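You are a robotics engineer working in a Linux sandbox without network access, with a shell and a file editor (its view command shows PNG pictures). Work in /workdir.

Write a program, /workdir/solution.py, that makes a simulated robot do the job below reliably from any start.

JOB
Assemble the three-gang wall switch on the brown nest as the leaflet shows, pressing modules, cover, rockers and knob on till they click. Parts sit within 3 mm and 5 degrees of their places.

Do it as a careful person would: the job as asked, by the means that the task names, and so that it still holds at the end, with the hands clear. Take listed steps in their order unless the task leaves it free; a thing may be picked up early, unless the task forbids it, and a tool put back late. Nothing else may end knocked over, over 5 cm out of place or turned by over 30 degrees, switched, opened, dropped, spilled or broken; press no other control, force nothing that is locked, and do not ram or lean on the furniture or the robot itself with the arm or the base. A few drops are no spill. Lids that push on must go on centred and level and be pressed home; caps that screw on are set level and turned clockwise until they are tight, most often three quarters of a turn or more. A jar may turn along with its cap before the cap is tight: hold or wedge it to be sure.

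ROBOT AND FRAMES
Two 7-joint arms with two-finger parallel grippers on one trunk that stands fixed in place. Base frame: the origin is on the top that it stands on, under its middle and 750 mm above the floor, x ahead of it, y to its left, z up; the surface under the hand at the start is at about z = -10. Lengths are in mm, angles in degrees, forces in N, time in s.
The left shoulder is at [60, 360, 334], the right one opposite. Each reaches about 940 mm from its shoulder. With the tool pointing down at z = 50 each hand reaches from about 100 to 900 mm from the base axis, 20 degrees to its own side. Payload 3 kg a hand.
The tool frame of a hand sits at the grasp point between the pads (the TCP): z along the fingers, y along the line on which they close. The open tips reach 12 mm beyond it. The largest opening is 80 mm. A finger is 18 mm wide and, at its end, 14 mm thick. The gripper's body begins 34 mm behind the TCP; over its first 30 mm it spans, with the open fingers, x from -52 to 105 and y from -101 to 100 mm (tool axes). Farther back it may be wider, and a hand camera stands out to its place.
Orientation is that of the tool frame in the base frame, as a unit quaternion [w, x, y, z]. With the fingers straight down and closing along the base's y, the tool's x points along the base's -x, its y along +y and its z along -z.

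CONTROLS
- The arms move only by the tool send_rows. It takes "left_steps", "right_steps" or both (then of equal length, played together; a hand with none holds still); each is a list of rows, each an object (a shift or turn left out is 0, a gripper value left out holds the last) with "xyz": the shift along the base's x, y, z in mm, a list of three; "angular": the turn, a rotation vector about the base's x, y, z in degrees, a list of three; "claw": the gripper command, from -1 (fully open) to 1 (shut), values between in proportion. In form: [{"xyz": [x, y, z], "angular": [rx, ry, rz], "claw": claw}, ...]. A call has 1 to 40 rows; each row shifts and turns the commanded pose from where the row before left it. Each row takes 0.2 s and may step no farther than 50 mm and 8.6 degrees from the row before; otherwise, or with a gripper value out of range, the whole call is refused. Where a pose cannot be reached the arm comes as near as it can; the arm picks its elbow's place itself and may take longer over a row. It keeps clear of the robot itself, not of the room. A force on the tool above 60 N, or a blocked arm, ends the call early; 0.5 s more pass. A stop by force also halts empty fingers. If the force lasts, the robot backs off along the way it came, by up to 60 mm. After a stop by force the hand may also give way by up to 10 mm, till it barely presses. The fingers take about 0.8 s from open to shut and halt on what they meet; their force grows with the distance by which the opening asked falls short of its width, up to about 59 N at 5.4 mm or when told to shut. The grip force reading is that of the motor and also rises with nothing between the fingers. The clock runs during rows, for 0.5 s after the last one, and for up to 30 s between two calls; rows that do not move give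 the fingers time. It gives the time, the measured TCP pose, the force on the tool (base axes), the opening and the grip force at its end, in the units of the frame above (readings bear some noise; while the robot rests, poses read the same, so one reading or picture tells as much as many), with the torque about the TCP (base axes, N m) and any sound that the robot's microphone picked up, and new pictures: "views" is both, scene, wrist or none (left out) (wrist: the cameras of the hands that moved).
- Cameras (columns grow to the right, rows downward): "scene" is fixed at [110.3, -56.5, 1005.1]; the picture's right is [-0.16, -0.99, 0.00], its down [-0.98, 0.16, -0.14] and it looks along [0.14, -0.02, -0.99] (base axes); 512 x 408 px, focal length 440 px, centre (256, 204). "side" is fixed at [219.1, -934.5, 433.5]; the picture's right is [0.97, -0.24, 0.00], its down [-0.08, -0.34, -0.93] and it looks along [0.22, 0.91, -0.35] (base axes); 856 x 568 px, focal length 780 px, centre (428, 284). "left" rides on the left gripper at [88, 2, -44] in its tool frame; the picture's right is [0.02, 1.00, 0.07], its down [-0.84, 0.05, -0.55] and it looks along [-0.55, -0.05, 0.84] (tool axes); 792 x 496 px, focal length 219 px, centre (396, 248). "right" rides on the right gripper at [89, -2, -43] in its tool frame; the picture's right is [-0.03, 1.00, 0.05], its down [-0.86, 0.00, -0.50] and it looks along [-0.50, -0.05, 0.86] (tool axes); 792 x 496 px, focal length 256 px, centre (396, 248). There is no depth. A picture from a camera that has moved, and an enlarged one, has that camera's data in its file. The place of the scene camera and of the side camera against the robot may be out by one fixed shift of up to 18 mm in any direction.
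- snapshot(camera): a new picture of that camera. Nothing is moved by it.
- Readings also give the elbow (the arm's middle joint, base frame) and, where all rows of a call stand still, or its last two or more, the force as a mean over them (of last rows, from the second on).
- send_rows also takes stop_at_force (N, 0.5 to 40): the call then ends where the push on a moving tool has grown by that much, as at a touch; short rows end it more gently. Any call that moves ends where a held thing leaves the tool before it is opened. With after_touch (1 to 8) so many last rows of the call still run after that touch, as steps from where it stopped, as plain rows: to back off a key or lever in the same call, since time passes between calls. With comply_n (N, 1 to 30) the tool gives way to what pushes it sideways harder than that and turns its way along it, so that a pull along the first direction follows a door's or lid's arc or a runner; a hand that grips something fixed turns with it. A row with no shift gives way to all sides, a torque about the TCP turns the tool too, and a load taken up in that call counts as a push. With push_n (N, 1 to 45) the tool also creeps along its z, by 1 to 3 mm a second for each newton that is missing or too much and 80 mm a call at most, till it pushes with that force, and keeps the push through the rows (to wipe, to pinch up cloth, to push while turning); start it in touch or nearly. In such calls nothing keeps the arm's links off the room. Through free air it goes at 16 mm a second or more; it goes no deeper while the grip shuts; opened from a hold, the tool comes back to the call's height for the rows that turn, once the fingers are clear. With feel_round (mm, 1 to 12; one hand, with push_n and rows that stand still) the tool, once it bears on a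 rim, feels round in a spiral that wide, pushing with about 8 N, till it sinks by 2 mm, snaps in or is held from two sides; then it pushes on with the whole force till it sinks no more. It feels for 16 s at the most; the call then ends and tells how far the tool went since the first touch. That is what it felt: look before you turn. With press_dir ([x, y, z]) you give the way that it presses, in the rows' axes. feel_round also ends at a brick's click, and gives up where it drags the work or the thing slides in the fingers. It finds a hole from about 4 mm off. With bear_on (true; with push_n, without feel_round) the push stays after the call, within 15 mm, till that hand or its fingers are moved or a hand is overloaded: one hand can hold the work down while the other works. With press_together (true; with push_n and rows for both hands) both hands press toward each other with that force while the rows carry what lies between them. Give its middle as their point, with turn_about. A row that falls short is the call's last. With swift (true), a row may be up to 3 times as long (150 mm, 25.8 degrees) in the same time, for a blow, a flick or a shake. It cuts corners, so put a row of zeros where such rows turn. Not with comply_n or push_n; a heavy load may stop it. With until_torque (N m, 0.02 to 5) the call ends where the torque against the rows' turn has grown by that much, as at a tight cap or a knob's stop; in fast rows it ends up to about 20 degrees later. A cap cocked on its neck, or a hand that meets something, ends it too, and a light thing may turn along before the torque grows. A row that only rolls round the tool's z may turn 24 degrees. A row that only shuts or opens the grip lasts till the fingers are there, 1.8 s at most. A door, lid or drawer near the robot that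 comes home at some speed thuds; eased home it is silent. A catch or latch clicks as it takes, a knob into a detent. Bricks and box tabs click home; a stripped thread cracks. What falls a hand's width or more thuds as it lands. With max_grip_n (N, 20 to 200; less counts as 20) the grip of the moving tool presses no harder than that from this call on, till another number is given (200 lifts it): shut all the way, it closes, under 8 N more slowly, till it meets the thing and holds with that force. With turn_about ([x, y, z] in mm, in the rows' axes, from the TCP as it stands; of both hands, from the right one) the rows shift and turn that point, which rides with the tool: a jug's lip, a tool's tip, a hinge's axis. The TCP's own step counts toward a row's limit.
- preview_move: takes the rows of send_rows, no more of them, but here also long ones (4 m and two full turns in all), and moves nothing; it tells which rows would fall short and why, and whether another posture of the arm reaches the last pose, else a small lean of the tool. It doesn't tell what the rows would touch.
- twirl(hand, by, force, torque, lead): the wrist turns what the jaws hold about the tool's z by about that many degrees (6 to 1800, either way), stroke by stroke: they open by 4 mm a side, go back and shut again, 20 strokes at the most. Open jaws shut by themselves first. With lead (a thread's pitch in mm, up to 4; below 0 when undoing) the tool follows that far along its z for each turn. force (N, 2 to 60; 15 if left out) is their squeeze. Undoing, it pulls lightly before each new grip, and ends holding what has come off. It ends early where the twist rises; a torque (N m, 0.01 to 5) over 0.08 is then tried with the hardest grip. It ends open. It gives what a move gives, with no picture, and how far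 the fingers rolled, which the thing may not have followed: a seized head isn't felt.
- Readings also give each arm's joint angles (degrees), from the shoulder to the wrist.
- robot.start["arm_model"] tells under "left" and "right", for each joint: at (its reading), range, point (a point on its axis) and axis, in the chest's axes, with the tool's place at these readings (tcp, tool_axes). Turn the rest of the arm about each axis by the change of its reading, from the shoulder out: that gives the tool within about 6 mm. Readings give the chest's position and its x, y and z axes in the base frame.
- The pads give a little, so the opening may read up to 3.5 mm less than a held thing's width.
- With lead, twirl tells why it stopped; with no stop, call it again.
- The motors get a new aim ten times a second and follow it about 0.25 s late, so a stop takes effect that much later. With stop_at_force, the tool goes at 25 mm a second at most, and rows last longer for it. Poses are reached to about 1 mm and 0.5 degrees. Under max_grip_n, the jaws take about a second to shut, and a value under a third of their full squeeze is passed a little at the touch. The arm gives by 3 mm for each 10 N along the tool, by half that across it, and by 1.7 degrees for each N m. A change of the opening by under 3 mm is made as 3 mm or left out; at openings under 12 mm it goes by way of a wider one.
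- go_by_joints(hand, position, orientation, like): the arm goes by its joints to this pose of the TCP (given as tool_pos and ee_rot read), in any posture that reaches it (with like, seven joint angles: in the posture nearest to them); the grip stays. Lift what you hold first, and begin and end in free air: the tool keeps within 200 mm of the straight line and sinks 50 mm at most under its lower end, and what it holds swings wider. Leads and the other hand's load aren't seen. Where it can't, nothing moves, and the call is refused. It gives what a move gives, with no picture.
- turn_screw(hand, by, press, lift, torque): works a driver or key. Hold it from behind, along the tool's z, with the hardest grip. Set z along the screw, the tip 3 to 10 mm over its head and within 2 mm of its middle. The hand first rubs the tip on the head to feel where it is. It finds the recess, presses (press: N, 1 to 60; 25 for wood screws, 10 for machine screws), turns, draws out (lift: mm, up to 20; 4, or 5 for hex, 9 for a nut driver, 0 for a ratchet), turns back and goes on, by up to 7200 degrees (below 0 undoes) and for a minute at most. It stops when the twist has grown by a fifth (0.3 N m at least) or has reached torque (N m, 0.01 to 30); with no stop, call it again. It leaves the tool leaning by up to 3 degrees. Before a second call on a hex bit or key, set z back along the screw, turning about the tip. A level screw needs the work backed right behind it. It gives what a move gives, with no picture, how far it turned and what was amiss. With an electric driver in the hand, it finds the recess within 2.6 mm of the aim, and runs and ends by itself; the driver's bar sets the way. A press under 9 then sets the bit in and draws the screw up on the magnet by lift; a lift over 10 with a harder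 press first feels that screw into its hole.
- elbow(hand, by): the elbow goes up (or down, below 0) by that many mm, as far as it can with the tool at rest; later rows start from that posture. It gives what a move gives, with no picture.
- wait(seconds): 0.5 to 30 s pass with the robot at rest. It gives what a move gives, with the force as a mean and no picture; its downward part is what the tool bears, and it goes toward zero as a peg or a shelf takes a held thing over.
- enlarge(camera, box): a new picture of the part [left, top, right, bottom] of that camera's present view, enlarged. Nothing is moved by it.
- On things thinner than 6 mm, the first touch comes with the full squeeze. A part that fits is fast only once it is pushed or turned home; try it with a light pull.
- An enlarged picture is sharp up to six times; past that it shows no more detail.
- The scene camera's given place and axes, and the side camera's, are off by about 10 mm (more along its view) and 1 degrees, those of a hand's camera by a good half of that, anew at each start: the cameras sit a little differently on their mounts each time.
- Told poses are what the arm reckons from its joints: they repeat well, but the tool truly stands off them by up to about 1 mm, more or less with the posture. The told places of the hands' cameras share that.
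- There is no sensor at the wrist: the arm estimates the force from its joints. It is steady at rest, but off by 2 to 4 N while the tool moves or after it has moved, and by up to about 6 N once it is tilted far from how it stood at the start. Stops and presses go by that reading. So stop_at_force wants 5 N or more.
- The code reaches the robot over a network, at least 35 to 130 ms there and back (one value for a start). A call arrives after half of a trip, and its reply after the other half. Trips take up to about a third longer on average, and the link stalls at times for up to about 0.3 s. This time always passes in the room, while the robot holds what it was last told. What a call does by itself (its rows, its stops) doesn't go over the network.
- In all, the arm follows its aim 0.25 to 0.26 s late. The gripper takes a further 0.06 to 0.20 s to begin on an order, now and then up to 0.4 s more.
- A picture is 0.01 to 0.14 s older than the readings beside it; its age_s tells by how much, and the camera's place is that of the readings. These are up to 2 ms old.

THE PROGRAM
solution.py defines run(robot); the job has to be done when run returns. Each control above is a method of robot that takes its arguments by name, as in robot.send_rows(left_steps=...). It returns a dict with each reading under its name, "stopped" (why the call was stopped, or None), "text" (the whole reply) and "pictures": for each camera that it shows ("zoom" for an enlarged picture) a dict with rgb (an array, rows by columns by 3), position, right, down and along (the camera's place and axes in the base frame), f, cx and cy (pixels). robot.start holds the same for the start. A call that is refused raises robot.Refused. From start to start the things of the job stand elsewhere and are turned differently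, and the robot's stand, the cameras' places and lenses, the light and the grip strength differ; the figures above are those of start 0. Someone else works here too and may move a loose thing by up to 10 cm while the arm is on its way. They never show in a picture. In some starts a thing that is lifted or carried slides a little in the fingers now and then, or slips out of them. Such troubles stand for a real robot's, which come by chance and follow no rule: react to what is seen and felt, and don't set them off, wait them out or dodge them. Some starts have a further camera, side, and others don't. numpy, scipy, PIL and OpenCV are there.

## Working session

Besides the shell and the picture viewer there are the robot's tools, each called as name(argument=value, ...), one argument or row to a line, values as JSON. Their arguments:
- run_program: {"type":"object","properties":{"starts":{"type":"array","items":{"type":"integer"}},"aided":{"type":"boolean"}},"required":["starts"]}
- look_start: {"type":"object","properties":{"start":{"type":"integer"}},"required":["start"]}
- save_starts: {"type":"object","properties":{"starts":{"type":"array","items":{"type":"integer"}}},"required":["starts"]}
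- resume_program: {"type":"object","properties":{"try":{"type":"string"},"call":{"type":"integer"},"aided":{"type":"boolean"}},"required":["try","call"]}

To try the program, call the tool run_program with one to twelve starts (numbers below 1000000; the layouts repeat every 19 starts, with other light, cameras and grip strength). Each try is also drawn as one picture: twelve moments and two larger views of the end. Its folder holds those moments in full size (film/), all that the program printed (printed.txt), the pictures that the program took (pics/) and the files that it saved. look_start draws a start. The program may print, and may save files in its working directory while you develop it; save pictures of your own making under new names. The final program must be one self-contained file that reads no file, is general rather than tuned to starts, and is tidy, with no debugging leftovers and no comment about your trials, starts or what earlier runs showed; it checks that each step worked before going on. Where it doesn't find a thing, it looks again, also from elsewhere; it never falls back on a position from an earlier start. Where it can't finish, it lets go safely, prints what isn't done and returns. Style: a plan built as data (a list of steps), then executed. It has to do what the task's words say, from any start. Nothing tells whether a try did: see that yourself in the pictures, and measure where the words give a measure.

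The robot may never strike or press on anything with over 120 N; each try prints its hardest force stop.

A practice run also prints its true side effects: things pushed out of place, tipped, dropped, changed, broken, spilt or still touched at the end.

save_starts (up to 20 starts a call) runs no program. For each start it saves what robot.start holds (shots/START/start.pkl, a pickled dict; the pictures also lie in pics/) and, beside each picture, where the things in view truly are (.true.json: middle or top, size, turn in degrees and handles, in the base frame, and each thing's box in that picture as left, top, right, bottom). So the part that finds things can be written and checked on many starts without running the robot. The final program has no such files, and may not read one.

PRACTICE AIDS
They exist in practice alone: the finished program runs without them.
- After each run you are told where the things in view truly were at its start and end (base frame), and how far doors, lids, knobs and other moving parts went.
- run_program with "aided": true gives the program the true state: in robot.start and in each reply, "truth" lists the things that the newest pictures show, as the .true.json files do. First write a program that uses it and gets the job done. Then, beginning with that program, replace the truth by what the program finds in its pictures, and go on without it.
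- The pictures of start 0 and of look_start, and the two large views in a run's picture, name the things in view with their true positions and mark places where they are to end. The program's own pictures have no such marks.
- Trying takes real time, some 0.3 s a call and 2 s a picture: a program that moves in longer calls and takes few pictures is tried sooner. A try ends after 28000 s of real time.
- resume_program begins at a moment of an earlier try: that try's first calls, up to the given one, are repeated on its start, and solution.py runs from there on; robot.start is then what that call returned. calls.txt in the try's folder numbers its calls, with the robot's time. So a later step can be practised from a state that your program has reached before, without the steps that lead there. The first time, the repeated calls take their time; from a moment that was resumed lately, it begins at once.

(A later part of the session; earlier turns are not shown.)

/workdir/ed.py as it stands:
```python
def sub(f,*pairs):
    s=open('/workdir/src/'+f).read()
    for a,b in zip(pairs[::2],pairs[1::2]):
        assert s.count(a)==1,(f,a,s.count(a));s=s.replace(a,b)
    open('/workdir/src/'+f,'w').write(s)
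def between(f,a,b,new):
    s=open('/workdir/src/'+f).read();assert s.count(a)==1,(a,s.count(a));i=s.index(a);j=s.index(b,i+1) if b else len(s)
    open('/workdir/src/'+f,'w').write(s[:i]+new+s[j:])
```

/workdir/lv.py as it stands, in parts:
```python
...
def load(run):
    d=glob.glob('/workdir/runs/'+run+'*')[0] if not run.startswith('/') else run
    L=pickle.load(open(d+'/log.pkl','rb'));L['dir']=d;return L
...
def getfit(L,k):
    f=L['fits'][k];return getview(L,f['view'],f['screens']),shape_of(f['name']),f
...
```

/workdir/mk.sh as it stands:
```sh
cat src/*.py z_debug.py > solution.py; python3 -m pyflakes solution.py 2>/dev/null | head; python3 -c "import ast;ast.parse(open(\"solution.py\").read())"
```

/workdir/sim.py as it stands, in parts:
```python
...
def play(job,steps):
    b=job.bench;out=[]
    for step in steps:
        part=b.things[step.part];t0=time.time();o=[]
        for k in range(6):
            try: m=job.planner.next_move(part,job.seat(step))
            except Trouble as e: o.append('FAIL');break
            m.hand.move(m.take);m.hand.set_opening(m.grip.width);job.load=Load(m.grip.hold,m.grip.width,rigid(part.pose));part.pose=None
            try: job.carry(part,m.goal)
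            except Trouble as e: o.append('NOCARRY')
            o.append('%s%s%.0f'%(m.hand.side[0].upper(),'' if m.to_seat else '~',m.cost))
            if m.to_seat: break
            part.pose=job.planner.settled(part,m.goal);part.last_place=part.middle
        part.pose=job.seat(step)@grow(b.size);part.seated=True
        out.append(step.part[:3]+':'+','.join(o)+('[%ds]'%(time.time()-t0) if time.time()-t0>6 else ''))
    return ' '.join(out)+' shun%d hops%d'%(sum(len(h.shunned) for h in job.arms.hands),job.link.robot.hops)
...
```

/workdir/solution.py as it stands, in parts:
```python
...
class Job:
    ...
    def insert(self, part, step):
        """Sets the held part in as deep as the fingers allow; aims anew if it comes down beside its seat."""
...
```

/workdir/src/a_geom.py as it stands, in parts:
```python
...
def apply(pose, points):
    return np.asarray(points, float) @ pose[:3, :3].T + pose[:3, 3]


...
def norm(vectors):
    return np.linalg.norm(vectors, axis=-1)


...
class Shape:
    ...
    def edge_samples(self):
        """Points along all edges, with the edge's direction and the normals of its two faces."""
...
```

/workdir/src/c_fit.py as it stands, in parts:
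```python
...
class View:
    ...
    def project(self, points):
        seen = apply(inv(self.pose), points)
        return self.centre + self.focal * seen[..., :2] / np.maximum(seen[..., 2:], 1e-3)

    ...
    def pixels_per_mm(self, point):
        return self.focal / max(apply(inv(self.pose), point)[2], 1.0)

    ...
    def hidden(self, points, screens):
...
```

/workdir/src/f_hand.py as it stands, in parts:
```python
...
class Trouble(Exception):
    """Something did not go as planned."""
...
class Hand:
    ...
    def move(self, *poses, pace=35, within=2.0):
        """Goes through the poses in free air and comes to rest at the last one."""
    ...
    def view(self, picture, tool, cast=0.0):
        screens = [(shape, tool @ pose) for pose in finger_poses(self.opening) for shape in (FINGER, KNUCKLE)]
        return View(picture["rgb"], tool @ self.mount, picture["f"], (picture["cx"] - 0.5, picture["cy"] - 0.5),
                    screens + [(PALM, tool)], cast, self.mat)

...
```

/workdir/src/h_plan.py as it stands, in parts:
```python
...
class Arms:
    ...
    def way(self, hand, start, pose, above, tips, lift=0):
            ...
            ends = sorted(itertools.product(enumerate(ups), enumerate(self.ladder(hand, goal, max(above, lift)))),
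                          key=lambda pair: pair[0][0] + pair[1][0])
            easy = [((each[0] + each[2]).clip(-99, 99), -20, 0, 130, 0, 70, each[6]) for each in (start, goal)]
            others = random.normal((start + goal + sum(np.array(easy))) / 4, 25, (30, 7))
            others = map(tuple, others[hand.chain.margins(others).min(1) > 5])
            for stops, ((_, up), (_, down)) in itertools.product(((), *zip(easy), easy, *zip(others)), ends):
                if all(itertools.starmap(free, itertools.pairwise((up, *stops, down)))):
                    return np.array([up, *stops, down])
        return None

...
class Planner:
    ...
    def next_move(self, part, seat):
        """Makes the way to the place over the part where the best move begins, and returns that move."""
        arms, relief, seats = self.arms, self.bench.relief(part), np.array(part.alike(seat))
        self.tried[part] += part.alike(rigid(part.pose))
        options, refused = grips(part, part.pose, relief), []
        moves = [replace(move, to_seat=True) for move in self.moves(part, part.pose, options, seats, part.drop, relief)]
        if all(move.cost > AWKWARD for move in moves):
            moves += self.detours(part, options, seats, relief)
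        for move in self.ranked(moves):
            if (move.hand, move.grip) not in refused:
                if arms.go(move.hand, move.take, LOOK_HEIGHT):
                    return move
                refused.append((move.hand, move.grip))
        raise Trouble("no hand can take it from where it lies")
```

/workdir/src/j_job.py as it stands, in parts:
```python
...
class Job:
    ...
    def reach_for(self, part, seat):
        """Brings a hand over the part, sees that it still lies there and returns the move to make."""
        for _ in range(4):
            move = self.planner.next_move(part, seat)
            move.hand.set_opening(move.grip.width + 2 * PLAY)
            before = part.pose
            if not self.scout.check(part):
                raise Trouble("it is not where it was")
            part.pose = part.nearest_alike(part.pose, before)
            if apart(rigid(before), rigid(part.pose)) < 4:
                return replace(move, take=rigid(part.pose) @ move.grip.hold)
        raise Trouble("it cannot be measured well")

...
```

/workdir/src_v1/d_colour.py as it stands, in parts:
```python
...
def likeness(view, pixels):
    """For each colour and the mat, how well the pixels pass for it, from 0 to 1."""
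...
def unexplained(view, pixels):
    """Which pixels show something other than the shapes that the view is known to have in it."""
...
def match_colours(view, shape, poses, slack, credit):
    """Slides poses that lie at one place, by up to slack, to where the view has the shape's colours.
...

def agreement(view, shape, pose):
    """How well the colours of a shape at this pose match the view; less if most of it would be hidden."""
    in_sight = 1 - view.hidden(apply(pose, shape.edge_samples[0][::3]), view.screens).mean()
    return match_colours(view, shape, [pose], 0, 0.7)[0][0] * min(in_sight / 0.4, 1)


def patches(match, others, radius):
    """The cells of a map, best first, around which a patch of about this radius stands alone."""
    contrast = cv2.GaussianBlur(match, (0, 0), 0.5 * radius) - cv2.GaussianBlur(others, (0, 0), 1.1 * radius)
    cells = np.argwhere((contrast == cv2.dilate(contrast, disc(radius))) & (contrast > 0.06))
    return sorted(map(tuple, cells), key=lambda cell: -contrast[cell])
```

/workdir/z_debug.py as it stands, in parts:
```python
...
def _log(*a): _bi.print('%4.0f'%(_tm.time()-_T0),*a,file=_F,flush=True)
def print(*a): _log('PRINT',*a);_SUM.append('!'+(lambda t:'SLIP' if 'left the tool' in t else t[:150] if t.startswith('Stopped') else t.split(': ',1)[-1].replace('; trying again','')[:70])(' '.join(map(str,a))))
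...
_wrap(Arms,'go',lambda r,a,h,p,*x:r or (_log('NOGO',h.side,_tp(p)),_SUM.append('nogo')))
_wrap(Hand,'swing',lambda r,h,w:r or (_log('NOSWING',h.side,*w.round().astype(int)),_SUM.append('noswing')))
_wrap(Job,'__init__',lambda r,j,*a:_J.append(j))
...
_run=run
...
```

run_program(
  starts=[5,6,8,9,10,11,12,13],
  aided=true,
)

```text
start 5: the program crashed; ended at 29 s after 23 calls; force stops 0; side effects: none; picture: runs/034_start5/film.png
truly, at the start (base frame, mm): grid frame middle [282.0, 128.0, 14.0], turned -90.0 degrees; light switch module middle [359.0, -324.0, 9.0], turned -70.0 degrees; dimmer module middle [280.0, -135.0, 10.0], turned -158.0 degrees; heater switch module middle [233.0, -88.0, 9.0], turned -67.0 degrees; cover frame middle [469.0, 213.0, 4.0], turned 101.0 degrees; white rocker middle [464.0, -257.0, 3.0], turned 154.0 degrees; red rocker middle [449.0, -333.0, 3.0], turned 133.0 degrees; dimmer knob middle [494.0, -111.0, 6.0], turned -156.0 degrees; switch leaflet middle [628.0, -110.0, 137.0], turned -91.0 degrees; boxed wall switch middle [664.0, -467.0, 97.0], turned -72.0 degrees; switch bench bin middle [626.0, 302.0, 29.0], turned -65.0 degrees; boxed wall switch middle [666.0, -467.0, 58.0], turned -75.0 degrees; boxed wall switch middle [668.0, -466.0, 19.0], turned -78.0 degrees
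truly, at the end (base frame, mm): grid frame middle [282.0, 128.0, 14.0], turned -90.0 degrees; light switch module middle [359.0, -324.0, 9.0], turned -70.0 degrees; dimmer module middle [280.0, -135.0, 10.0], turned -158.0 degrees; heater switch module middle [233.0, -88.0, 9.0], turned -67.0 degrees; cover frame middle [469.0, 213.0, 4.0], turned 101.0 degrees; white rocker middle [464.0, -257.0, 3.0], turned 154.0 degrees; red rocker middle [449.0, -333.0, 3.0], turned 133.0 degrees; dimmer knob middle [494.0, -111.0, 6.0], turned -156.0 degrees; switch leaflet middle [628.0, -110.0, 137.0], turned -91.0 degrees; boxed wall switch middle [666.0, -467.0, 58.0], turned -75.0 degrees; boxed wall switch middle [664.0, -467.0, 97.0], turned -72.0 degrees; boxed wall switch middle [668.0, -466.0, 19.0], turned -78.0 degrees
 | 23 s
Traceback (most recent call last):
  File "solution.py", line 2030, in run
    try: _run(robot)
         ~~~~^^^^^^^
  File "solution.py", line 1962, in run
    job.get_ready()
    ~~~~~~~~~~~~~^^
  File "solution.py", line 1706, in get_ready
    self.feel_table()
    ~~~~~~~~~~~~~~~^^
  File "solution.py", line 1984, in g
    r=f(*a,**k);after(r,*a,**k);return r
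  File "solution.py", line 1713, in feel_table
    self.arms.go_to_any([pointing((*spot, bench.table + TIP + 50)) for spot in spots], np.linspace(0, 2, len(spots)))
    ~~~~~~~~~~~~~~~~~~~^^^^^^^^^^^^^^^^^^^^^^^^^^^^^^^^^^^^^^^^^^^^^^^^^^^^^^^^^^^^^^^^^^^^^^^^^^^^^^^^^^^^^^^^^^^^^^
  File "solution.py", line 1239, in go_to_any
    if np.isfinite(table[side, index]) and self.go(self.hands[side], poses[index], above):
                                           ~~~~~~~^^^^^^^^^^^^^^^^^^^^^^^^^^^^^^^^^^^^^^^
  File "solution.py", line 1984, in g
    r=f(*a,**k);after(r,*a,**k);return r
  File "solution.py", line 1223, in go
    if hand.swing(way, 90 if load else 300) and hand.can_reach(pose):
       ~~~~~~~~~~^^^^^^^^^^^^^^^^^^^^^^^^^^
  File "solution.py", line 1984, in g
    r=f(*a,**k);after(r,*a,**k);return r
                ~~~~~^^^^^^^^^^
TypeError: <lambda>() takes 3 positional arguments but 4 were given

start 6: the program crashed; ended at 30 s after 23 calls; force stops 0; side effects: none; picture: runs/034_start6/film.png
truly, at the start (base frame, mm): grid frame middle [207.0, 181.0, 5.0], turned -84.0 degrees; light switch module middle [180.0, -111.0, 1.0], turned -88.0 degrees; dimmer module middle [394.0, -204.0, 1.0], turned -23.0 degrees; heater switch module middle [249.0, -358.0, 1.0], turned 154.0 degrees; cover frame middle [356.0, 150.0, -4.0], turned -169.0 degrees; white rocker middle [307.0, -266.0, -5.0], turned 148.0 degrees; red rocker middle [79.0, -187.0, -5.0], turned 9.0 degrees; dimmer knob middle [172.0, 18.0, -3.0], turned -74.0 degrees; boxed wall switch middle [602.0, -418.0, 85.0], turned -112.0 degrees; switch leaflet middle [557.0, -55.0, 125.0], turned -93.0 degrees; boxed wall switch middle [604.0, -419.0, 47.0], turned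 -115.0 degrees; switch bench bin middle [606.0, 342.0, 20.0], turned -100.0 degrees; boxed wall switch middle [606.0, -420.0, 9.0], turned -118.0 degrees
truly, at the end (base frame, mm): grid frame middle [207.0, 181.0, 5.0], turned -84.0 degrees; light switch module middle [180.0, -111.0, 1.0], turned -88.0 degrees; dimmer module middle [394.0, -204.0, 1.0], turned -23.0 degrees; heater switch module middle [249.0, -358.0, 1.0], turned 154.0 degrees; cover frame middle [356.0, 150.0, -4.0], turned -169.0 degrees; white rocker middle [307.0, -266.0, -5.0], turned 148.0 degrees; red rocker middle [79.0, -187.0, -5.0], turned 9.0 degrees; dimmer knob middle [172.0, 18.0, -3.0], turned -74.0 degrees; switch leaflet middle [557.0, -55.0, 125.0], turned -93.0 degrees; boxed wall switch middle [602.0, -418.0, 85.0], turned -112.0 degrees; boxed wall switch middle [604.0, -419.0, 47.0], turned -115.0 degrees; boxed wall switch middle [606.0, -420.0, 9.0], turned -118.0 degrees
 | 23 s
Traceback (most recent call last):
  File "solution.py", line 2030, in run
    try: _run(robot)
         ~~~~^^^^^^^
  File "solution.py", line 1962, in run
    job.get_ready()
    ~~~~~~~~~~~~~^^
  File "solution.py", line 1706, in get_ready
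    self.feel_table()
    ~~~~~~~~~~~~~~~^^
  File "solution.py", line 1984, in g
    r=f(*a,**k);after(r,*a,**k);return r
  File "solution.py", line 1713, in feel_table
    self.arms.go_to_any([pointing((*spot, bench.table + TIP + 50)) for spot in spots], np.linspace(0, 2, len(spots)))
    ~~~~~~~~~~~~~~~~~~~^^^^^^^^^^^^^^^^^^^^^^^^^^^^^^^^^^^^^^^^^^^^^^^^^^^^^^^^^^^^^^^^^^^^^^^^^^^^^^^^^^^^^^^^^^^^^^
  File "solution.py", line 1239, in go_to_any
    if np.isfinite(table[side, index]) and self.go(self.hands[side], poses[index], above):
                                           ~~~~~~~^^^^^^^^^^^^^^^^^^^^^^^^^^^^^^^^^^^^^^^
  File "solution.py", line 1984, in g
    r=f(*a,**k);after(r,*a,**k);return r
  File "solution.py", line 1223, in go
    if hand.swing(way, 90 if load else 300) and hand.can_reach(pose):
       ~~~~~~~~~~^^^^^^^^^^^^^^^^^^^^^^^^^^
  File "solution.py", line 1984, in g
    r=f(*a,**k);after(r,*a,**k);return r
                ~~~~~^^^^^^^^^^
TypeError: <lambda>() takes 3 positional arguments but 4 were given

start 8: the program crashed; ended at 33 s after 23 calls; force stops 0; side effects: none; picture: runs/034_start8/film.png
truly, at the start (base frame, mm): grid frame middle [290.0, 150.0, 13.0], turned -87.0 degrees; light switch module middle [255.0, -178.0, 9.0], turned -3.0 degrees; dimmer module middle [378.0, -241.0, 9.0], turned -113.0 degrees; heater switch module middle [282.0, -325.0, 9.0], turned -123.0 degrees; cover frame middle [419.0, 130.0, 4.0], turned -128.0 degrees; white rocker middle [447.0, -90.0, 3.0], turned -71.0 degrees; red rocker middle [433.0, -368.0, 3.0], turned 64.0 degrees; dimmer knob middle [217.0, -58.0, 5.0], turned 29.0 degrees; switch leaflet middle [649.0, -31.0, 141.0], turned -89.0 degrees; boxed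 wall switch middle [655.0, -386.0, 92.0], turned -99.0 degrees; boxed wall switch middle [657.0, -386.0, 54.0], turned -102.0 degrees; switch bench bin middle [636.0, 350.0, 29.0], turned -88.0 degrees; boxed wall switch middle [659.0, -386.0, 17.0], turned -105.0 degrees; strip leaflet middle [979.0, 11.0, 141.0], turned 93.0 degrees
truly, at the end (base frame, mm): grid frame middle [290.0, 150.0, 13.0], turned -87.0 degrees; light switch module middle [255.0, -178.0, 9.0], turned -3.0 degrees; dimmer module middle [378.0, -241.0, 9.0], turned -113.0 degrees; heater switch module middle [282.0, -325.0, 9.0], turned -123.0 degrees; cover frame middle [419.0, 130.0, 4.0], turned -128.0 degrees; white rocker middle [447.0, -90.0, 3.0], turned -71.0 degrees; red rocker middle [433.0, -368.0, 3.0], turned 64.0 degrees; dimmer knob middle [217.0, -58.0, 5.0], turned 29.0 degrees; switch leaflet middle [649.0, -31.0, 141.0], turned -89.0 degrees; boxed wall switch middle [657.0, -386.0, 54.0], turned -102.0 degrees; boxed wall switch middle [655.0, -386.0, 92.0], turned -99.0 degrees; boxed wall switch middle [659.0, -386.0, 17.0], turned -105.0 degrees
 | 24 s
Traceback (most recent call last):
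  File "solution.py", line 2030, in run
    try: _run(robot)
         ~~~~^^^^^^^
  File "solution.py", line 1962, in run
    job.get_ready()
    ~~~~~~~~~~~~~^^
  File "solution.py", line 1706, in get_ready
    self.feel_table()
    ~~~~~~~~~~~~~~~^^
  File "solution.py", line 1984, in g
    r=f(*a,**k);after(r,*a,**k);return r
  File "solution.py", line 1713, in feel_table
    self.arms.go_to_any([pointing((*spot, bench.table + TIP + 50)) for spot in spots], np.linspace(0, 2, len(spots)))
    ~~~~~~~~~~~~~~~~~~~^^^^^^^^^^^^^^^^^^^^^^^^^^^^^^^^^^^^^^^^^^^^^^^^^^^^^^^^^^^^^^^^^^^^^^^^^^^^^^^^^^^^^^^^^^^^^^
  File "solution.py", line 1239, in go_to_any
    if np.isfinite(table[side, index]) and self.go(self.hands[side], poses[index], above):
                                           ~~~~~~~^^^^^^^^^^^^^^^^^^^^^^^^^^^^^^^^^^^^^^^
  File "solution.py", line 1984, in g
    r=f(*a,**k);after(r,*a,**k);return r
  File "solution.py", line 1223, in go
    if hand.swing(way, 90 if load else 300) and hand.can_reach(pose):
       ~~~~~~~~~~^^^^^^^^^^^^^^^^^^^^^^^^^^
  File "solution.py", line 1984, in g
    r=f(*a,**k);after(r,*a,**k);return r
                ~~~~~^^^^^^^^^^
TypeError: <lambda>() takes 3 positional arguments but 4 were given

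start 9: the program crashed; ended at 27 s after 23 calls; force stops 0; side effects: none; picture: runs/034_start9/film.png
truly, at the start (base frame, mm): grid frame middle [270.0, 188.0, 9.0], turned -84.0 degrees; light switch module middle [134.0, -180.0, 5.0], turned 86.0 degrees; dimmer module middle [312.0, -180.0, 5.0], turned 7.0 degrees; heater switch module middle [502.0, -274.0, 5.0], turned -20.0 degrees; cover frame middle [388.0, 194.0, 0.0], turned -44.0 degrees; white rocker middle [281.0, -294.0, -1.0], turned 62.0 degrees; red rocker middle [270.0, 2.0, -1.0], turned 164.0 degrees; dimmer knob middle [375.0, -79.0, 1.0], turned 3.0 degrees; boxed wall switch middle [688.0, -254.0, 91.0], turned -87.0 degrees; switch leaflet middle [649.0, 56.0, 117.0], turned -81.0 degrees; boxed wall switch middle [690.0, -254.0, 52.0], turned -90.0 degrees; switch bench bin middle [582.0, 433.0, 24.0], turned -29.0 degrees; boxed wall switch middle [692.0, -254.0, 14.0], turned -93.0 degrees
truly, at the end (base frame, mm): grid frame middle [270.0, 188.0, 9.0], turned -84.0 degrees; light switch module middle [134.0, -180.0, 5.0], turned 86.0 degrees; dimmer module middle [312.0, -180.0, 5.0], turned 7.0 degrees; heater switch module middle [502.0, -274.0, 5.0], turned -20.0 degrees; cover frame middle [388.0, 194.0, 0.0], turned -44.0 degrees; white rocker middle [281.0, -294.0, -1.0], turned 62.0 degrees; red rocker middle [270.0, 2.0, -1.0], turned 164.0 degrees; dimmer knob middle [375.0, -79.0, 1.0], turned 3.0 degrees; switch leaflet middle [649.0, 56.0, 117.0], turned -81.0 degrees; boxed wall switch middle [690.0, -254.0, 52.0], turned -90.0 degrees; boxed wall switch middle [688.0, -254.0, 91.0], turned -87.0 degrees; boxed wall switch middle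 [692.0, -254.0, 14.0], turned -93.0 degrees
 | 21 s
Traceback (most recent call last):
  File "solution.py", line 2030, in run
    try: _run(robot)
         ~~~~^^^^^^^
  File "solution.py", line 1962, in run
    job.get_ready()
    ~~~~~~~~~~~~~^^
  File "solution.py", line 1706, in get_ready
    self.feel_table()
    ~~~~~~~~~~~~~~~^^
  File "solution.py", line 1984, in g
    r=f(*a,**k);after(r,*a,**k);return r
  File "solution.py", line 1713, in feel_table
    self.arms.go_to_any([pointing((*spot, bench.table + TIP + 50)) for spot in spots], np.linspace(0, 2, len(spots)))
    ~~~~~~~~~~~~~~~~~~~^^^^^^^^^^^^^^^^^^^^^^^^^^^^^^^^^^^^^^^^^^^^^^^^^^^^^^^^^^^^^^^^^^^^^^^^^^^^^^^^^^^^^^^^^^^^^^
  File "solution.py", line 1239, in go_to_any
    if np.isfinite(table[side, index]) and self.go(self.hands[side], poses[index], above):
                                           ~~~~~~~^^^^^^^^^^^^^^^^^^^^^^^^^^^^^^^^^^^^^^^
  File "solution.py", line 1984, in g
    r=f(*a,**k);after(r,*a,**k);return r
  File "solution.py", line 1223, in go
    if hand.swing(way, 90 if load else 300) and hand.can_reach(pose):
       ~~~~~~~~~~^^^^^^^^^^^^^^^^^^^^^^^^^^
  File "solution.py", line 1984, in g
    r=f(*a,**k);after(r,*a,**k);return r
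                ~~~~~^^^^^^^^^^
TypeError: <lambda>() takes 3 positional arguments but 4 were given

start 10: the program crashed; ended at 28 s after 23 calls; force stops 0; side effects: none; picture: runs/034_start10/film.png
truly, at the start (base frame, mm): grid frame middle [261.0, 87.0, 8.0], turned -92.0 degrees; heater switch module middle [406.0, -258.0, 4.0], turned -28.0 degrees; dimmer module middle [288.0, -179.0, 4.0], turned 41.0 degrees; light switch module middle [241.0, -71.0, 4.0], turned 96.0 degrees; cover frame middle [168.0, 20.0, -1.0], turned -130.0 degrees; white rocker middle [366.0, -421.0, -2.0], turned 62.0 degrees; red rocker middle [290.0, -350.0, -2.0], turned -8.0 degrees; dimmer knob middle [121.0, -151.0, 0.0], turned -142.0 degrees; switch leaflet middle [568.0, -142.0, 132.0], turned -96.0 degrees; boxed wall switch middle [642.0, -512.0, 90.0], turned -148.0 degrees; boxed wall switch middle [643.0, -514.0, 51.0], turned -151.0 degrees; boxed wall switch middle [644.0, -515.0, 13.0], turned -154.0 degrees
truly, at the end (base frame, mm): grid frame middle [261.0, 87.0, 8.0], turned -92.0 degrees; heater switch module middle [406.0, -258.0, 4.0], turned -28.0 degrees; dimmer module middle [288.0, -179.0, 4.0], turned 41.0 degrees; light switch module middle [241.0, -71.0, 4.0], turned 96.0 degrees; cover frame middle [168.0, 20.0, -1.0], turned -130.0 degrees; white rocker middle [366.0, -421.0, -2.0], turned 62.0 degrees; red rocker middle [290.0, -350.0, -2.0], turned -8.0 degrees; dimmer knob middle [121.0, -151.0, 0.0], turned -142.0 degrees; switch leaflet middle [568.0, -142.0, 132.0], turned -96.0 degrees; switch bench bin middle [600.0, 278.0, 24.0], turned -89.0 degrees
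 | 21 s
Traceback (most recent call last):
  File "solution.py", line 2030, in run
    try: _run(robot)
         ~~~~^^^^^^^
  File "solution.py", line 1962, in run
    job.get_ready()
    ~~~~~~~~~~~~~^^
  File "solution.py", line 1706, in get_ready
    self.feel_table()
    ~~~~~~~~~~~~~~~^^
  File "solution.py", line 1984, in g
    r=f(*a,**k);after(r,*a,**k);return r
  File "solution.py", line 1713, in feel_table
    self.arms.go_to_any([pointing((*spot, bench.table + TIP + 50)) for spot in spots], np.linspace(0, 2, len(spots)))
    ~~~~~~~~~~~~~~~~~~~^^^^^^^^^^^^^^^^^^^^^^^^^^^^^^^^^^^^^^^^^^^^^^^^^^^^^^^^^^^^^^^^^^^^^^^^^^^^^^^^^^^^^^^^^^^^^^
  File "solution.py", line 1239, in go_to_any
    if np.isfinite(table[side, index]) and self.go(self.hands[side], poses[index], above):
                                           ~~~~~~~^^^^^^^^^^^^^^^^^^^^^^^^^^^^^^^^^^^^^^^
  File "solution.py", line 1984, in g
    r=f(*a,**k);after(r,*a,**k);return r
  File "solution.py", line 1223, in go
    if hand.swing(way, 90 if load else 300) and hand.can_reach(pose):
       ~~~~~~~~~~^^^^^^^^^^^^^^^^^^^^^^^^^^
  File "solution.py", line 1984, in g
    r=f(*a,**k);after(r,*a,**k);return r
                ~~~~~^^^^^^^^^^
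TypeError: <lambda>() takes 3 positional arguments but 4 were given

start 11: the program crashed; ended at 25 s after 23 calls; force stops 0; side effects: none; picture: runs/034_start11/film.png
truly, at the start (base frame, mm): grid frame middle [231.0, 128.0, 8.0], turned -88.0 degrees; light switch module middle [348.0, -168.0, 4.0], turned -149.0 degrees; dimmer module middle [192.0, 41.0, 4.0], turned -65.0 degrees; heater switch module middle [345.0, -238.0, 4.0], turned -163.0 degrees; cover frame middle [366.0, 255.0, -1.0], turned -101.0 degrees; white rocker middle [183.0, -370.0, -2.0], turned -64.0 degrees; red rocker middle [202.0, -101.0, -2.0], turned -30.0 degrees; dimmer knob middle [161.0, -174.0, 0.0], turned -42.0 degrees; switch leaflet middle [575.0, -65.0, 120.0], turned -68.0 degrees; switch bench bin middle [510.0, 385.0, 23.0], turned -124.0 degrees; boxed wall switch middle [625.0, -351.0, 95.0], turned -85.0 degrees; boxed wall switch middle [627.0, -351.0, 55.0], turned -88.0 degrees; boxed wall switch middle [629.0, -351.0, 14.0], turned -91.0 degrees; switch bench bin middle [523.0, 605.0, 23.0], turned -112.0 degrees
truly, at the end (base frame, mm): grid frame middle [231.0, 128.0, 8.0], turned -88.0 degrees; light switch module middle [348.0, -168.0, 4.0], turned -149.0 degrees; dimmer module middle [192.0, 41.0, 4.0], turned -65.0 degrees; heater switch module middle [345.0, -238.0, 4.0], turned -163.0 degrees; cover frame middle [366.0, 255.0, -1.0], turned -101.0 degrees; white rocker middle [183.0, -370.0, -2.0], turned -64.0 degrees; red rocker middle [202.0, -101.0, -2.0], turned -30.0 degrees; dimmer knob middle [161.0, -174.0, 0.0], turned -42.0 degrees; switch leaflet middle [575.0, -65.0, 120.0], turned -68.0 degrees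; boxed wall switch middle [625.0, -351.0, 95.0], turned -85.0 degrees; boxed wall switch middle [627.0, -351.0, 55.0], turned -88.0 degrees; boxed wall switch middle [629.0, -351.0, 14.0], turned -91.0 degrees
 | 22 s
Traceback (most recent call last):
  File "solution.py", line 2030, in run
    try: _run(robot)
         ~~~~^^^^^^^
  File "solution.py", line 1962, in run
    job.get_ready()
    ~~~~~~~~~~~~~^^
  File "solution.py", line 1706, in get_ready
    self.feel_table()
    ~~~~~~~~~~~~~~~^^
  File "solution.py", line 1984, in g
    r=f(*a,**k);after(r,*a,**k);return r
  File "solution.py", line 1713, in feel_table
    self.arms.go_to_any([pointing((*spot, bench.table + TIP + 50)) for spot in spots], np.linspace(0, 2, len(spots)))
    ~~~~~~~~~~~~~~~~~~~^^^^^^^^^^^^^^^^^^^^^^^^^^^^^^^^^^^^^^^^^^^^^^^^^^^^^^^^^^^^^^^^^^^^^^^^^^^^^^^^^^^^^^^^^^^^^^
  File "solution.py", line 1239, in go_to_any
    if np.isfinite(table[side, index]) and self.go(self.hands[side], poses[index], above):
                                           ~~~~~~~^^^^^^^^^^^^^^^^^^^^^^^^^^^^^^^^^^^^^^^
  File "solution.py", line 1984, in g
    r=f(*a,**k);after(r,*a,**k);return r
  File "solution.py", line 1223, in go
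    if hand.swing(way, 90 if load else 300) and hand.can_reach(pose):
       ~~~~~~~~~~^^^^^^^^^^^^^^^^^^^^^^^^^^
  File "solution.py", line 1984, in g
    r=f(*a,**k);after(r,*a,**k);return r
                ~~~~~^^^^^^^^^^
TypeError: <lambda>() takes 3 positional arguments but 4 were given

start 12: the program crashed; ended at 29 s after 23 calls; force stops 0; side effects: none; picture: runs/034_start12/film.png
truly, at the start (base frame, mm): grid frame middle [312.0, 143.0, 11.0], turned -87.0 degrees; light switch module middle [268.0, -245.0, 7.0], turned -146.0 degrees; dimmer module middle [387.0, -261.0, 7.0], turned -38.0 degrees; heater switch module middle [443.0, -171.0, 7.0], turned 106.0 degrees; cover frame middle [471.0, 226.0, 2.0], turned -130.0 degrees; white rocker middle [298.0, 57.0, 1.0], turned -93.0 degrees; red rocker middle [332.0, -341.0, 1.0], turned 174.0 degrees; dimmer knob middle [454.0, 89.0, 3.0], turned 5.0 degrees; boxed wall switch middle [620.0, -396.0, 86.0], turned -95.0 degrees; boxed wall switch middle [622.0, -397.0, 50.0], turned -98.0 degrees; switch leaflet middle [652.0, -57.0, 136.0], turned -92.0 degrees; boxed wall switch middle [624.0, -397.0, 15.0], turned -101.0 degrees; switch bench bin middle [707.0, 286.0, 27.0], turned -80.0 degrees
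truly, at the end (base frame, mm): grid frame middle [312.0, 143.0, 11.0], turned -87.0 degrees; light switch module middle [268.0, -245.0, 7.0], turned -146.0 degrees; dimmer module middle [387.0, -261.0, 7.0], turned -38.0 degrees; heater switch module middle [443.0, -171.0, 7.0], turned 106.0 degrees; cover frame middle [471.0, 226.0, 2.0], turned -130.0 degrees; white rocker middle [298.0, 57.0, 1.0], turned -93.0 degrees; red rocker middle [332.0, -341.0, 1.0], turned 174.0 degrees; dimmer knob middle [454.0, 89.0, 3.0], turned 5.0 degrees; switch leaflet middle [652.0, -57.0, 136.0], turned -92.0 degrees
 | 22 s
Traceback (most recent call last):
  File "solution.py", line 2030, in run
    try: _run(robot)
         ~~~~^^^^^^^
  File "solution.py", line 1962, in run
    job.get_ready()
    ~~~~~~~~~~~~~^^
  File "solution.py", line 1706, in get_ready
    self.feel_table()
    ~~~~~~~~~~~~~~~^^
  File "solution.py", line 1984, in g
    r=f(*a,**k);after(r,*a,**k);return r
  File "solution.py", line 1713, in feel_table
    self.arms.go_to_any([pointing((*spot, bench.table + TIP + 50)) for spot in spots], np.linspace(0, 2, len(spots)))
    ~~~~~~~~~~~~~~~~~~~^^^^^^^^^^^^^^^^^^^^^^^^^^^^^^^^^^^^^^^^^^^^^^^^^^^^^^^^^^^^^^^^^^^^^^^^^^^^^^^^^^^^^^^^^^^^^^
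  File "solution.py", line 1239, in go_to_any
    if np.isfinite(table[side, index]) and self.go(self.hands[side], poses[index], above):
                                           ~~~~~~~^^^^^^^^^^^^^^^^^^^^^^^^^^^^^^^^^^^^^^^
  File "solution.py", line 1984, in g
    r=f(*a,**k);after(r,*a,**k);return r
  File "solution.py", line 1223, in go
    if hand.swing(way, 90 if load else 300) and hand.can_reach(pose):
       ~~~~~~~~~~^^^^^^^^^^^^^^^^^^^^^^^^^^
  File "solution.py", line 1984, in g
    r=f(*a,**k);after(r,*a,**k);return r
                ~~~~~^^^^^^^^^^
TypeError: <lambda>() takes 3 positional arguments but 4 were given

start 13: the program crashed; ended at 28 s after 23 calls; force stops 0; side effects: none; picture: runs/034_start13/film.png
truly, at the start (base frame, mm): grid frame middle [286.0, 156.0, 10.0], turned -90.0 degrees; light switch module middle [372.0, -311.0, 6.0], turned -39.0 degrees; dimmer module middle [240.0, -113.0, 7.0], turned 46.0 degrees; heater switch module middle [149.0, 141.0, 6.0], turned -162.0 degrees; cover frame middle [427.0, 142.0, 1.0], turned -102.0 degrees; white rocker middle [397.0, -178.0, 0.0], turned 108.0 degrees; red rocker middle [184.0, -13.0, 0.0], turned -34.0 degrees; dimmer knob middle [249.0, -264.0, 3.0], turned 102.0 degrees; boxed wall switch middle [646.0, -346.0, 86.0], turned -72.0 degrees; switch bench bin middle [590.0, 381.0, 26.0], turned -109.0 degrees; boxed wall switch middle [647.0, -345.0, 50.0], turned -75.0 degrees; switch leaflet middle [639.0, 44.0, 119.0], turned -94.0 degrees; boxed wall switch middle [649.0, -345.0, 14.0], turned -78.0 degrees; switch bench bin middle [647.0, 585.0, 26.0], turned -77.0 degrees; strip leaflet middle [939.0, 17.0, 119.0], turned 100.0 degrees
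truly, at the end (base frame, mm): grid frame middle [286.0, 156.0, 10.0], turned -90.0 degrees; light switch module middle [372.0, -311.0, 6.0], turned -39.0 degrees; dimmer module middle [240.0, -113.0, 7.0], turned 46.0 degrees; heater switch module middle [149.0, 141.0, 6.0], turned -162.0 degrees; cover frame middle [427.0, 142.0, 1.0], turned -102.0 degrees; white rocker middle [367.0, -150.0, 0.0], turned 101.0 degrees; red rocker middle [184.0, -13.0, 0.0], turned -34.0 degrees; dimmer knob middle [249.0, -264.0, 3.0], turned 102.0 degrees; boxed wall switch middle [647.0, -345.0, 50.0], turned -75.0 degrees; boxed wall switch middle [646.0, -346.0, 86.0], turned -72.0 degrees; boxed wall switch middle [649.0, -345.0, 14.0], turned -78.0 degrees; switch leaflet middle [639.0, 44.0, 119.0], turned -94.0 degrees
 | 23 s
Traceback (most recent call last):
  File "solution.py", line 2030, in run
    try: _run(robot)
         ~~~~^^^^^^^
  File "solution.py", line 1962, in run
    job.get_ready()
    ~~~~~~~~~~~~~^^
  File "solution.py", line 1706, in get_ready
    self.feel_table()
    ~~~~~~~~~~~~~~~^^
  File "solution.py", line 1984, in g
    r=f(*a,**k);after(r,*a,**k);return r
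  File "solution.py", line 1713, in feel_table
    self.arms.go_to_any([pointing((*spot, bench.table + TIP + 50)) for spot in spots], np.linspace(0, 2, len(spots)))
    ~~~~~~~~~~~~~~~~~~~^^^^^^^^^^^^^^^^^^^^^^^^^^^^^^^^^^^^^^^^^^^^^^^^^^^^^^^^^^^^^^^^^^^^^^^^^^^^^^^^^^^^^^^^^^^^^^
  File "solution.py", line 1239, in go_to_any
    if np.isfinite(table[side, index]) and self.go(self.hands[side], poses[index], above):
                                           ~~~~~~~^^^^^^^^^^^^^^^^^^^^^^^^^^^^^^^^^^^^^^^
  File "solution.py", line 1984, in g
    r=f(*a,**k);after(r,*a,**k);return r
  File "solution.py", line 1223, in go
    if hand.swing(way, 90 if load else 300) and hand.can_reach(pose):
       ~~~~~~~~~~^^^^^^^^^^^^^^^^^^^^^^^^^^
  File "solution.py", line 1984, in g
    r=f(*a,**k);after(r,*a,**k);return r
                ~~~~~^^^^^^^^^^
TypeError: <lambda>() takes 3 positional arguments but 4 were given
```

```bash
cd /workdir && python3 - <<'E'
s=open('z_debug.py').read()
s=s.replace("        r=f(*a,**k);after(r,*a,**k);return r\n","        r=f(*a,**k)\n        try: after(r,*a,**k)\n        except Exception as e: _log('LOGERR',name,repr(e))\n        return r\n")
s=s.replace("lambda r,h,w:r or","lambda r,h,w,*a:r or")
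s=s.replace("    try: _run(robot)\n","    try: _run(robot)\n    except Exception as e: _log(_tb.format_exc());_SUM.insert(0,'CRASH %r in %s'%(e,_tb.extract_tb(e.__traceback__)[-1].name))\n")
open('z_debug.py','w').write(s)
E
sh mk.sh; python3 -m pyflakes solution.py 2>&1 | head -5; python3 -c "import solution"
```

```text
python3.13: No module named pyflakes
```

run_program(
  starts=[5,8],
  aided=true,
)

```text
start 5: the program ran to its end; ended at 695 s after 574 calls; force stops 0; side effects: none; picture: runs/035_start5/film.png
truly, at the start (base frame, mm): grid frame middle [282.0, 128.0, 14.0], turned -90.0 degrees; light switch module middle [359.0, -324.0, 9.0], turned -70.0 degrees; dimmer module middle [280.0, -135.0, 10.0], turned -158.0 degrees; heater switch module middle [233.0, -88.0, 9.0], turned -67.0 degrees; cover frame middle [469.0, 213.0, 4.0], turned 101.0 degrees; white rocker middle [464.0, -257.0, 3.0], turned 154.0 degrees; red rocker middle [449.0, -333.0, 3.0], turned 133.0 degrees; dimmer knob middle [494.0, -111.0, 6.0], turned -156.0 degrees; switch leaflet middle [628.0, -110.0, 137.0], turned -91.0 degrees; boxed wall switch middle [664.0, -467.0, 97.0], turned -72.0 degrees; switch bench bin middle [626.0, 302.0, 29.0], turned -65.0 degrees; boxed wall switch middle [666.0, -467.0, 58.0], turned -75.0 degrees; boxed wall switch middle [668.0, -466.0, 19.0], turned -78.0 degrees
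truly, at the end (base frame, mm): grid frame middle [342.0, -42.0, 34.0], turned -90.0 degrees; light switch module middle [342.0, -21.0, 32.0], turned 91.0 degrees; dimmer module middle [342.0, -42.0, 37.0], turned 90.0 degrees; heater switch module middle [343.0, -64.0, 32.0], turned -90.0 degrees; cover frame middle [342.0, -42.0, 38.0], turned 90.0 degrees; white rocker middle [342.0, -21.0, 45.0], turned 91.0 degrees; red rocker middle [343.0, -64.0, 45.0], turned 90.0 degrees; dimmer knob middle [342.0, -42.0, 53.0], turned -85.0 degrees
ldh wkr table -1.1 size 0.950 grid:R dimm:R~ dimm:R snap31 heat:R~ heat:R snap25 ligh:R snap21 cove:R snap7 red :R snap13 whit:R snap13 knob:R snap31 | 597 s

start 8: the program ran to its end; ended at 625 s after 508 calls; force stops 0; side effects: none; picture: runs/035_start8/film.png
truly, at the start (base frame, mm): grid frame middle [290.0, 150.0, 13.0], turned -87.0 degrees; light switch module middle [255.0, -178.0, 9.0], turned -3.0 degrees; dimmer module middle [378.0, -241.0, 9.0], turned -113.0 degrees; heater switch module middle [282.0, -325.0, 9.0], turned -123.0 degrees; cover frame middle [419.0, 130.0, 4.0], turned -128.0 degrees; white rocker middle [447.0, -90.0, 3.0], turned -71.0 degrees; red rocker middle [433.0, -368.0, 3.0], turned 64.0 degrees; dimmer knob middle [217.0, -58.0, 5.0], turned 29.0 degrees; switch leaflet middle [649.0, -31.0, 141.0], turned -89.0 degrees; boxed wall switch middle [655.0, -386.0, 92.0], turned -99.0 degrees; boxed wall switch middle [657.0, -386.0, 54.0], turned -102.0 degrees; switch bench bin middle [636.0, 350.0, 29.0], turned -88.0 degrees; boxed wall switch middle [659.0, -386.0, 17.0], turned -105.0 degrees; strip leaflet middle [979.0, 11.0, 141.0], turned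 93.0 degrees
truly, at the end (base frame, mm): grid frame middle [358.0, -17.0, 33.0], turned -88.0 degrees; light switch module middle [357.0, 4.0, 31.0], turned 93.0 degrees; dimmer module middle [358.0, -17.0, 36.0], turned 92.0 degrees; heater switch module middle [359.0, -39.0, 31.0], turned -88.0 degrees; cover frame middle [358.0, -17.0, 37.0], turned -88.0 degrees; white rocker middle [357.0, 4.0, 44.0], turned -87.0 degrees; red rocker middle [359.0, -39.0, 44.0], turned 92.0 degrees; dimmer knob middle [217.0, -58.0, 5.0], turned 29.0 degrees
ldh wkr table -0.7 size 0.936 grid:R dimm:R snap31 heat:L !SLIP heat:L noswing snap34 ligh:L snap28 cove:L snap29 red :R snap10 whit:R snap14 !no hand can take it from where it liesx24 !Stopped because the knob could not be fitted. Not fitted: knob. | 535 s
```

```bash
cd /workdir && sed -E 's/ +/ /g; s/, /,/g' runs/035_start8/debug.txt > /tmp/d; grep -E "knob" /tmp/d | head -6 | cut -c1-140; grep -B3 NOSWING /tmp/d | cut -c1-150; python3 - <<'E'
from lv import *
L=load('035_start8');g=L['ground'].astype(np.float32)-L['table']
im=np.clip(g*8,0,255).astype(np.uint8)[60:520,200:840];cv2.imwrite('v/l.png',im[::-1,::-1])
E
```

```text
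 30 ORDER ('white rocker','knob','red rocker')
 57 judge recognise knob v30 0.00
 57 judge recognise knob v31 0.00
 58 judge recognise knob v32 0.00
 59 judge recognise knob v33 0.24 fit#48 q0.40 [ 437.4 -104.6 9.2] yaw-250.7 tilt87.0 d [2.6 0.4 0.1]
 60 judge recognise knob v34 0.18 fit#56 q0.32 [459.9 -95.9 9.1] yaw-251.0 tilt87.0 d [-0.6 0.4 -0. ]
 210 REFUSED go_by_joints was refused: it found no way there; nothing moved
 210 REFUSED go_by_joints was refused: it found no way there; nothing moved
 210 REFUSED go_by_joints was refused: it found no way there; nothing moved
 210 NOSWING left [ 63 33 8 94 7 46 -57] [ 62 55 3 78 -27 119 -18]
```

```bash
cd /workdir && grep -E "knob|white rocker" /tmp/d | sed -n 7,24p | cut -c1-120; grep -B7 -A5 NOSWING /tmp/d | grep -v REFUSED | cut -c1-150
```

```text
 61 judge recognise knob v35 0.54 fit#64 q0.75 [ 642.7 -333.4 9.1] yaw-105.2 tilt87.0 d [ 0.4 -0.2 0. ]
 62 judge recognise white rocker v36 0.55 fit#69 q0.79 [445.9 -89.9 -0.7] yaw-251.3 tilt0.0 d [-0.1 -0. 0.1]
 64 judge recognise white rocker v37 0.15 fit#73 q0.36 [ 249.4 -175.8 -1. ] yaw-2.1 tilt0.0 d [-0.7 2.3 -0.3]
 65 judge recognise white rocker v38 0.00
 79 FOUND knob [ 642.7 -333.4 9.1] yaw-105.2 tilt87.0
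 79 FOUND white rocker [445.9 -89.9 -0.7] yaw-251.3 tilt0.0
 480 MOVE white rocker right seat cost 1.1 w45 take [445.9 -89.9 12.1] yaw-251 tilt0 put [356.6 4.5 53.9] yaw-268 tilt0
 482 judge <genexpr> white rocker v79 0.58 fit#210 q0.91 [446.4 -89.9 -0.2] yaw-251.2 tilt0.1 d [ 0.4 -0.1 0.4]
 482 judge <genexpr> white rocker v79 0.58 fit#212 q0.91 [446.4 -90. -0.2] yaw-251.1 tilt0.2 d [ 0. -0. 0.]
 491 fit#213 v80 white rocker q0.66 [ 0.2 0.2 0.3 -0.4 -0.1 -1. 0. ]
 495 fit#215 v81 white rocker q0.70 [ 0.3 0. -0.2 -0.4 0.1 -0.6 0. ]
 509 fit#217 v82 white rocker q0.85 [ 0.1 -0.1 1.5 0. 0. 0.7 0. ]
 510 fit#218 v82 white rocker q0.85 [ 0.1 -0. 1.4 0. -0.1 0.6 0. ]
 510 fit#219 v82 white rocker q0.85 [ 0.1 -0. -1. 0. -0.1 0.6 0. ]
 510 fit#220 v82 white rocker q0.85 [ 0.1 0.6 -0.6 -0.3 -0.2 0.6 0. ]
 527 fit#222 v83 white rocker q0.81 [-0.3 -0. 0.1 0. 0. 1.3 0. ]
 527 fit#223 v83 white rocker q0.81 [-0.3 -0.1 0.2 -0. 0.1 1.4 0. ]
 527 fit#224 v83 white rocker q0.81 [-0.3 -0.1 -2.3 -0. 0.1 1.4 0. ]
 205 send l 7 {'stop_at_force': 7} t259 [289.1,-313.5,14.3] F [0.4,1.0,0.0] w 50.4 
 207 send l 2 t261 [289.1,-313.4,14.1] F [0.6,0.9,0.2] w 44.4 
 209 send l 11 t264 [290.5,-313.3,199.3] F [-0.1,0.8,0.5] w 44.4 q [ 48 36 26 94 -7 46 -49] 
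 210 NOSWING left [ 63 33 8 94 7 46 -57] [ 62 55 3 78 -27 119 -18]
 211 send l 5 t267 [290.5,-312.5,279.2] F [-1.8,-0.5,0.0] w 44.4 
 212 go_b l 0 t268 [298.0,-284.1,235.7] F [-0.6,-1.2,-0.4] w 44.4 q [ 48 33 25 89 -8 63 -45] 
 213 go_b l 0 t269 [306.6,-251.6,197.2] F [0.1,-0.6,-1.1] w 44.4 q [ 50 36 22 87 -11 71 -41] 
 214 go_b l 0 t270 [314.8,-214.7,166.0] F [0.3,-2.9,0.6] w 44.4 q [ 52 39 19 86 -14 79 -37] 
 214 go_b l 0 t271 [323.9,-177.9,142.0] F [-0.6,-2.1,-2.2] w 44.4 q [ 54 42 16 84 -16 88 -33] 
```

```bash
cd /workdir && cat > e1.py <<'E'
from ed import *
between('d_colour.py',"def agreement(","def patches(",'''def agreement(view, shape, pose):
    """How well the colours of a shape at this pose match the view.

    It is less if most of the shape would be hidden, or if it would lie amid unknown things.
    """
    points = apply(pose, shape.edge_samples[0][::3])
    in_sight = 1 - view.hidden(points, view.screens).mean()
    corners = view.project(points)
    corners = corners[ConvexHull(corners, qhull_options="QJ").vertices]
    sides = np.roll(corners, -1, 0) - corners
    outward = sides[:, ::-1] * [1, -1] / (norm(sides)[:, None] + 1e-9)
    ring = np.linspace(corners, corners + sides, 8) + 7 * view.pixels_per_mm(points.mean(0)) * outward
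    strange = np.average(((1 - likeness(view, ring)["mat"]) * unexplained(view, ring)).mean(0), weights=norm(sides))
    return match_colours(view, shape, [pose], 0, 0.7)[0][0] * min(in_sight / 0.4, 1) * min(1.9 - 1.5 * strange, 1)


''')
sub('j_job.py','''            move = self.planner.next_move(part, seat)
''','''            move = self.planner.next_move(part, seat)
            if move is None:
                part.last_place, part.pose = part.middle, None
                raise Trouble("no hand can take it from where it seems to lie")
''')
sub('h_plan.py','''        raise Trouble("no hand can take it from where it lies")''','''        return None''',"and returns that move.\"\"\"","and returns that move or None.\"\"\"")
s=open('sim.py').read().replace("            except Trouble as e: o.append('FAIL');break\n","            except Trouble as e: m=None\n            if m is None: o.append('FAIL');break\n");open('sim.py','w').write(s)
E
python3 e1.py; sh mk.sh; python3 - <<'E'
from lv import *
for run,ks in (('035_start8',[64,69,210]),('033_start5',[639,162,665,155]),('033_start8',[172])):
    L=load(run)
    for k in ks:
        V,sh,f=getfit(L,k);print(f['name'],'%.2f'%(f['q']*agreement(V,sh,f['pose'])),end='; ')
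E
```

```text
knob 0.54; white rocker 0.55; white rocker 0.58; light module 0.39; light module 0.37; light module 0.34; light module 0.56; cover frame 0.81; 
```

```bash
cd /workdir && python3 lv.py 035_start8 f64 v29 033_start5 f639 f162; python3 -c "
import cv2;i=cv2.imread('/workdir/v/l.png');cv2.imwrite('/workdir/v/l.png',cv2.resize(i,None,fx=.75,fy=.75,interpolation=cv2.INTER_AREA))"
```

```text
(no output)
```

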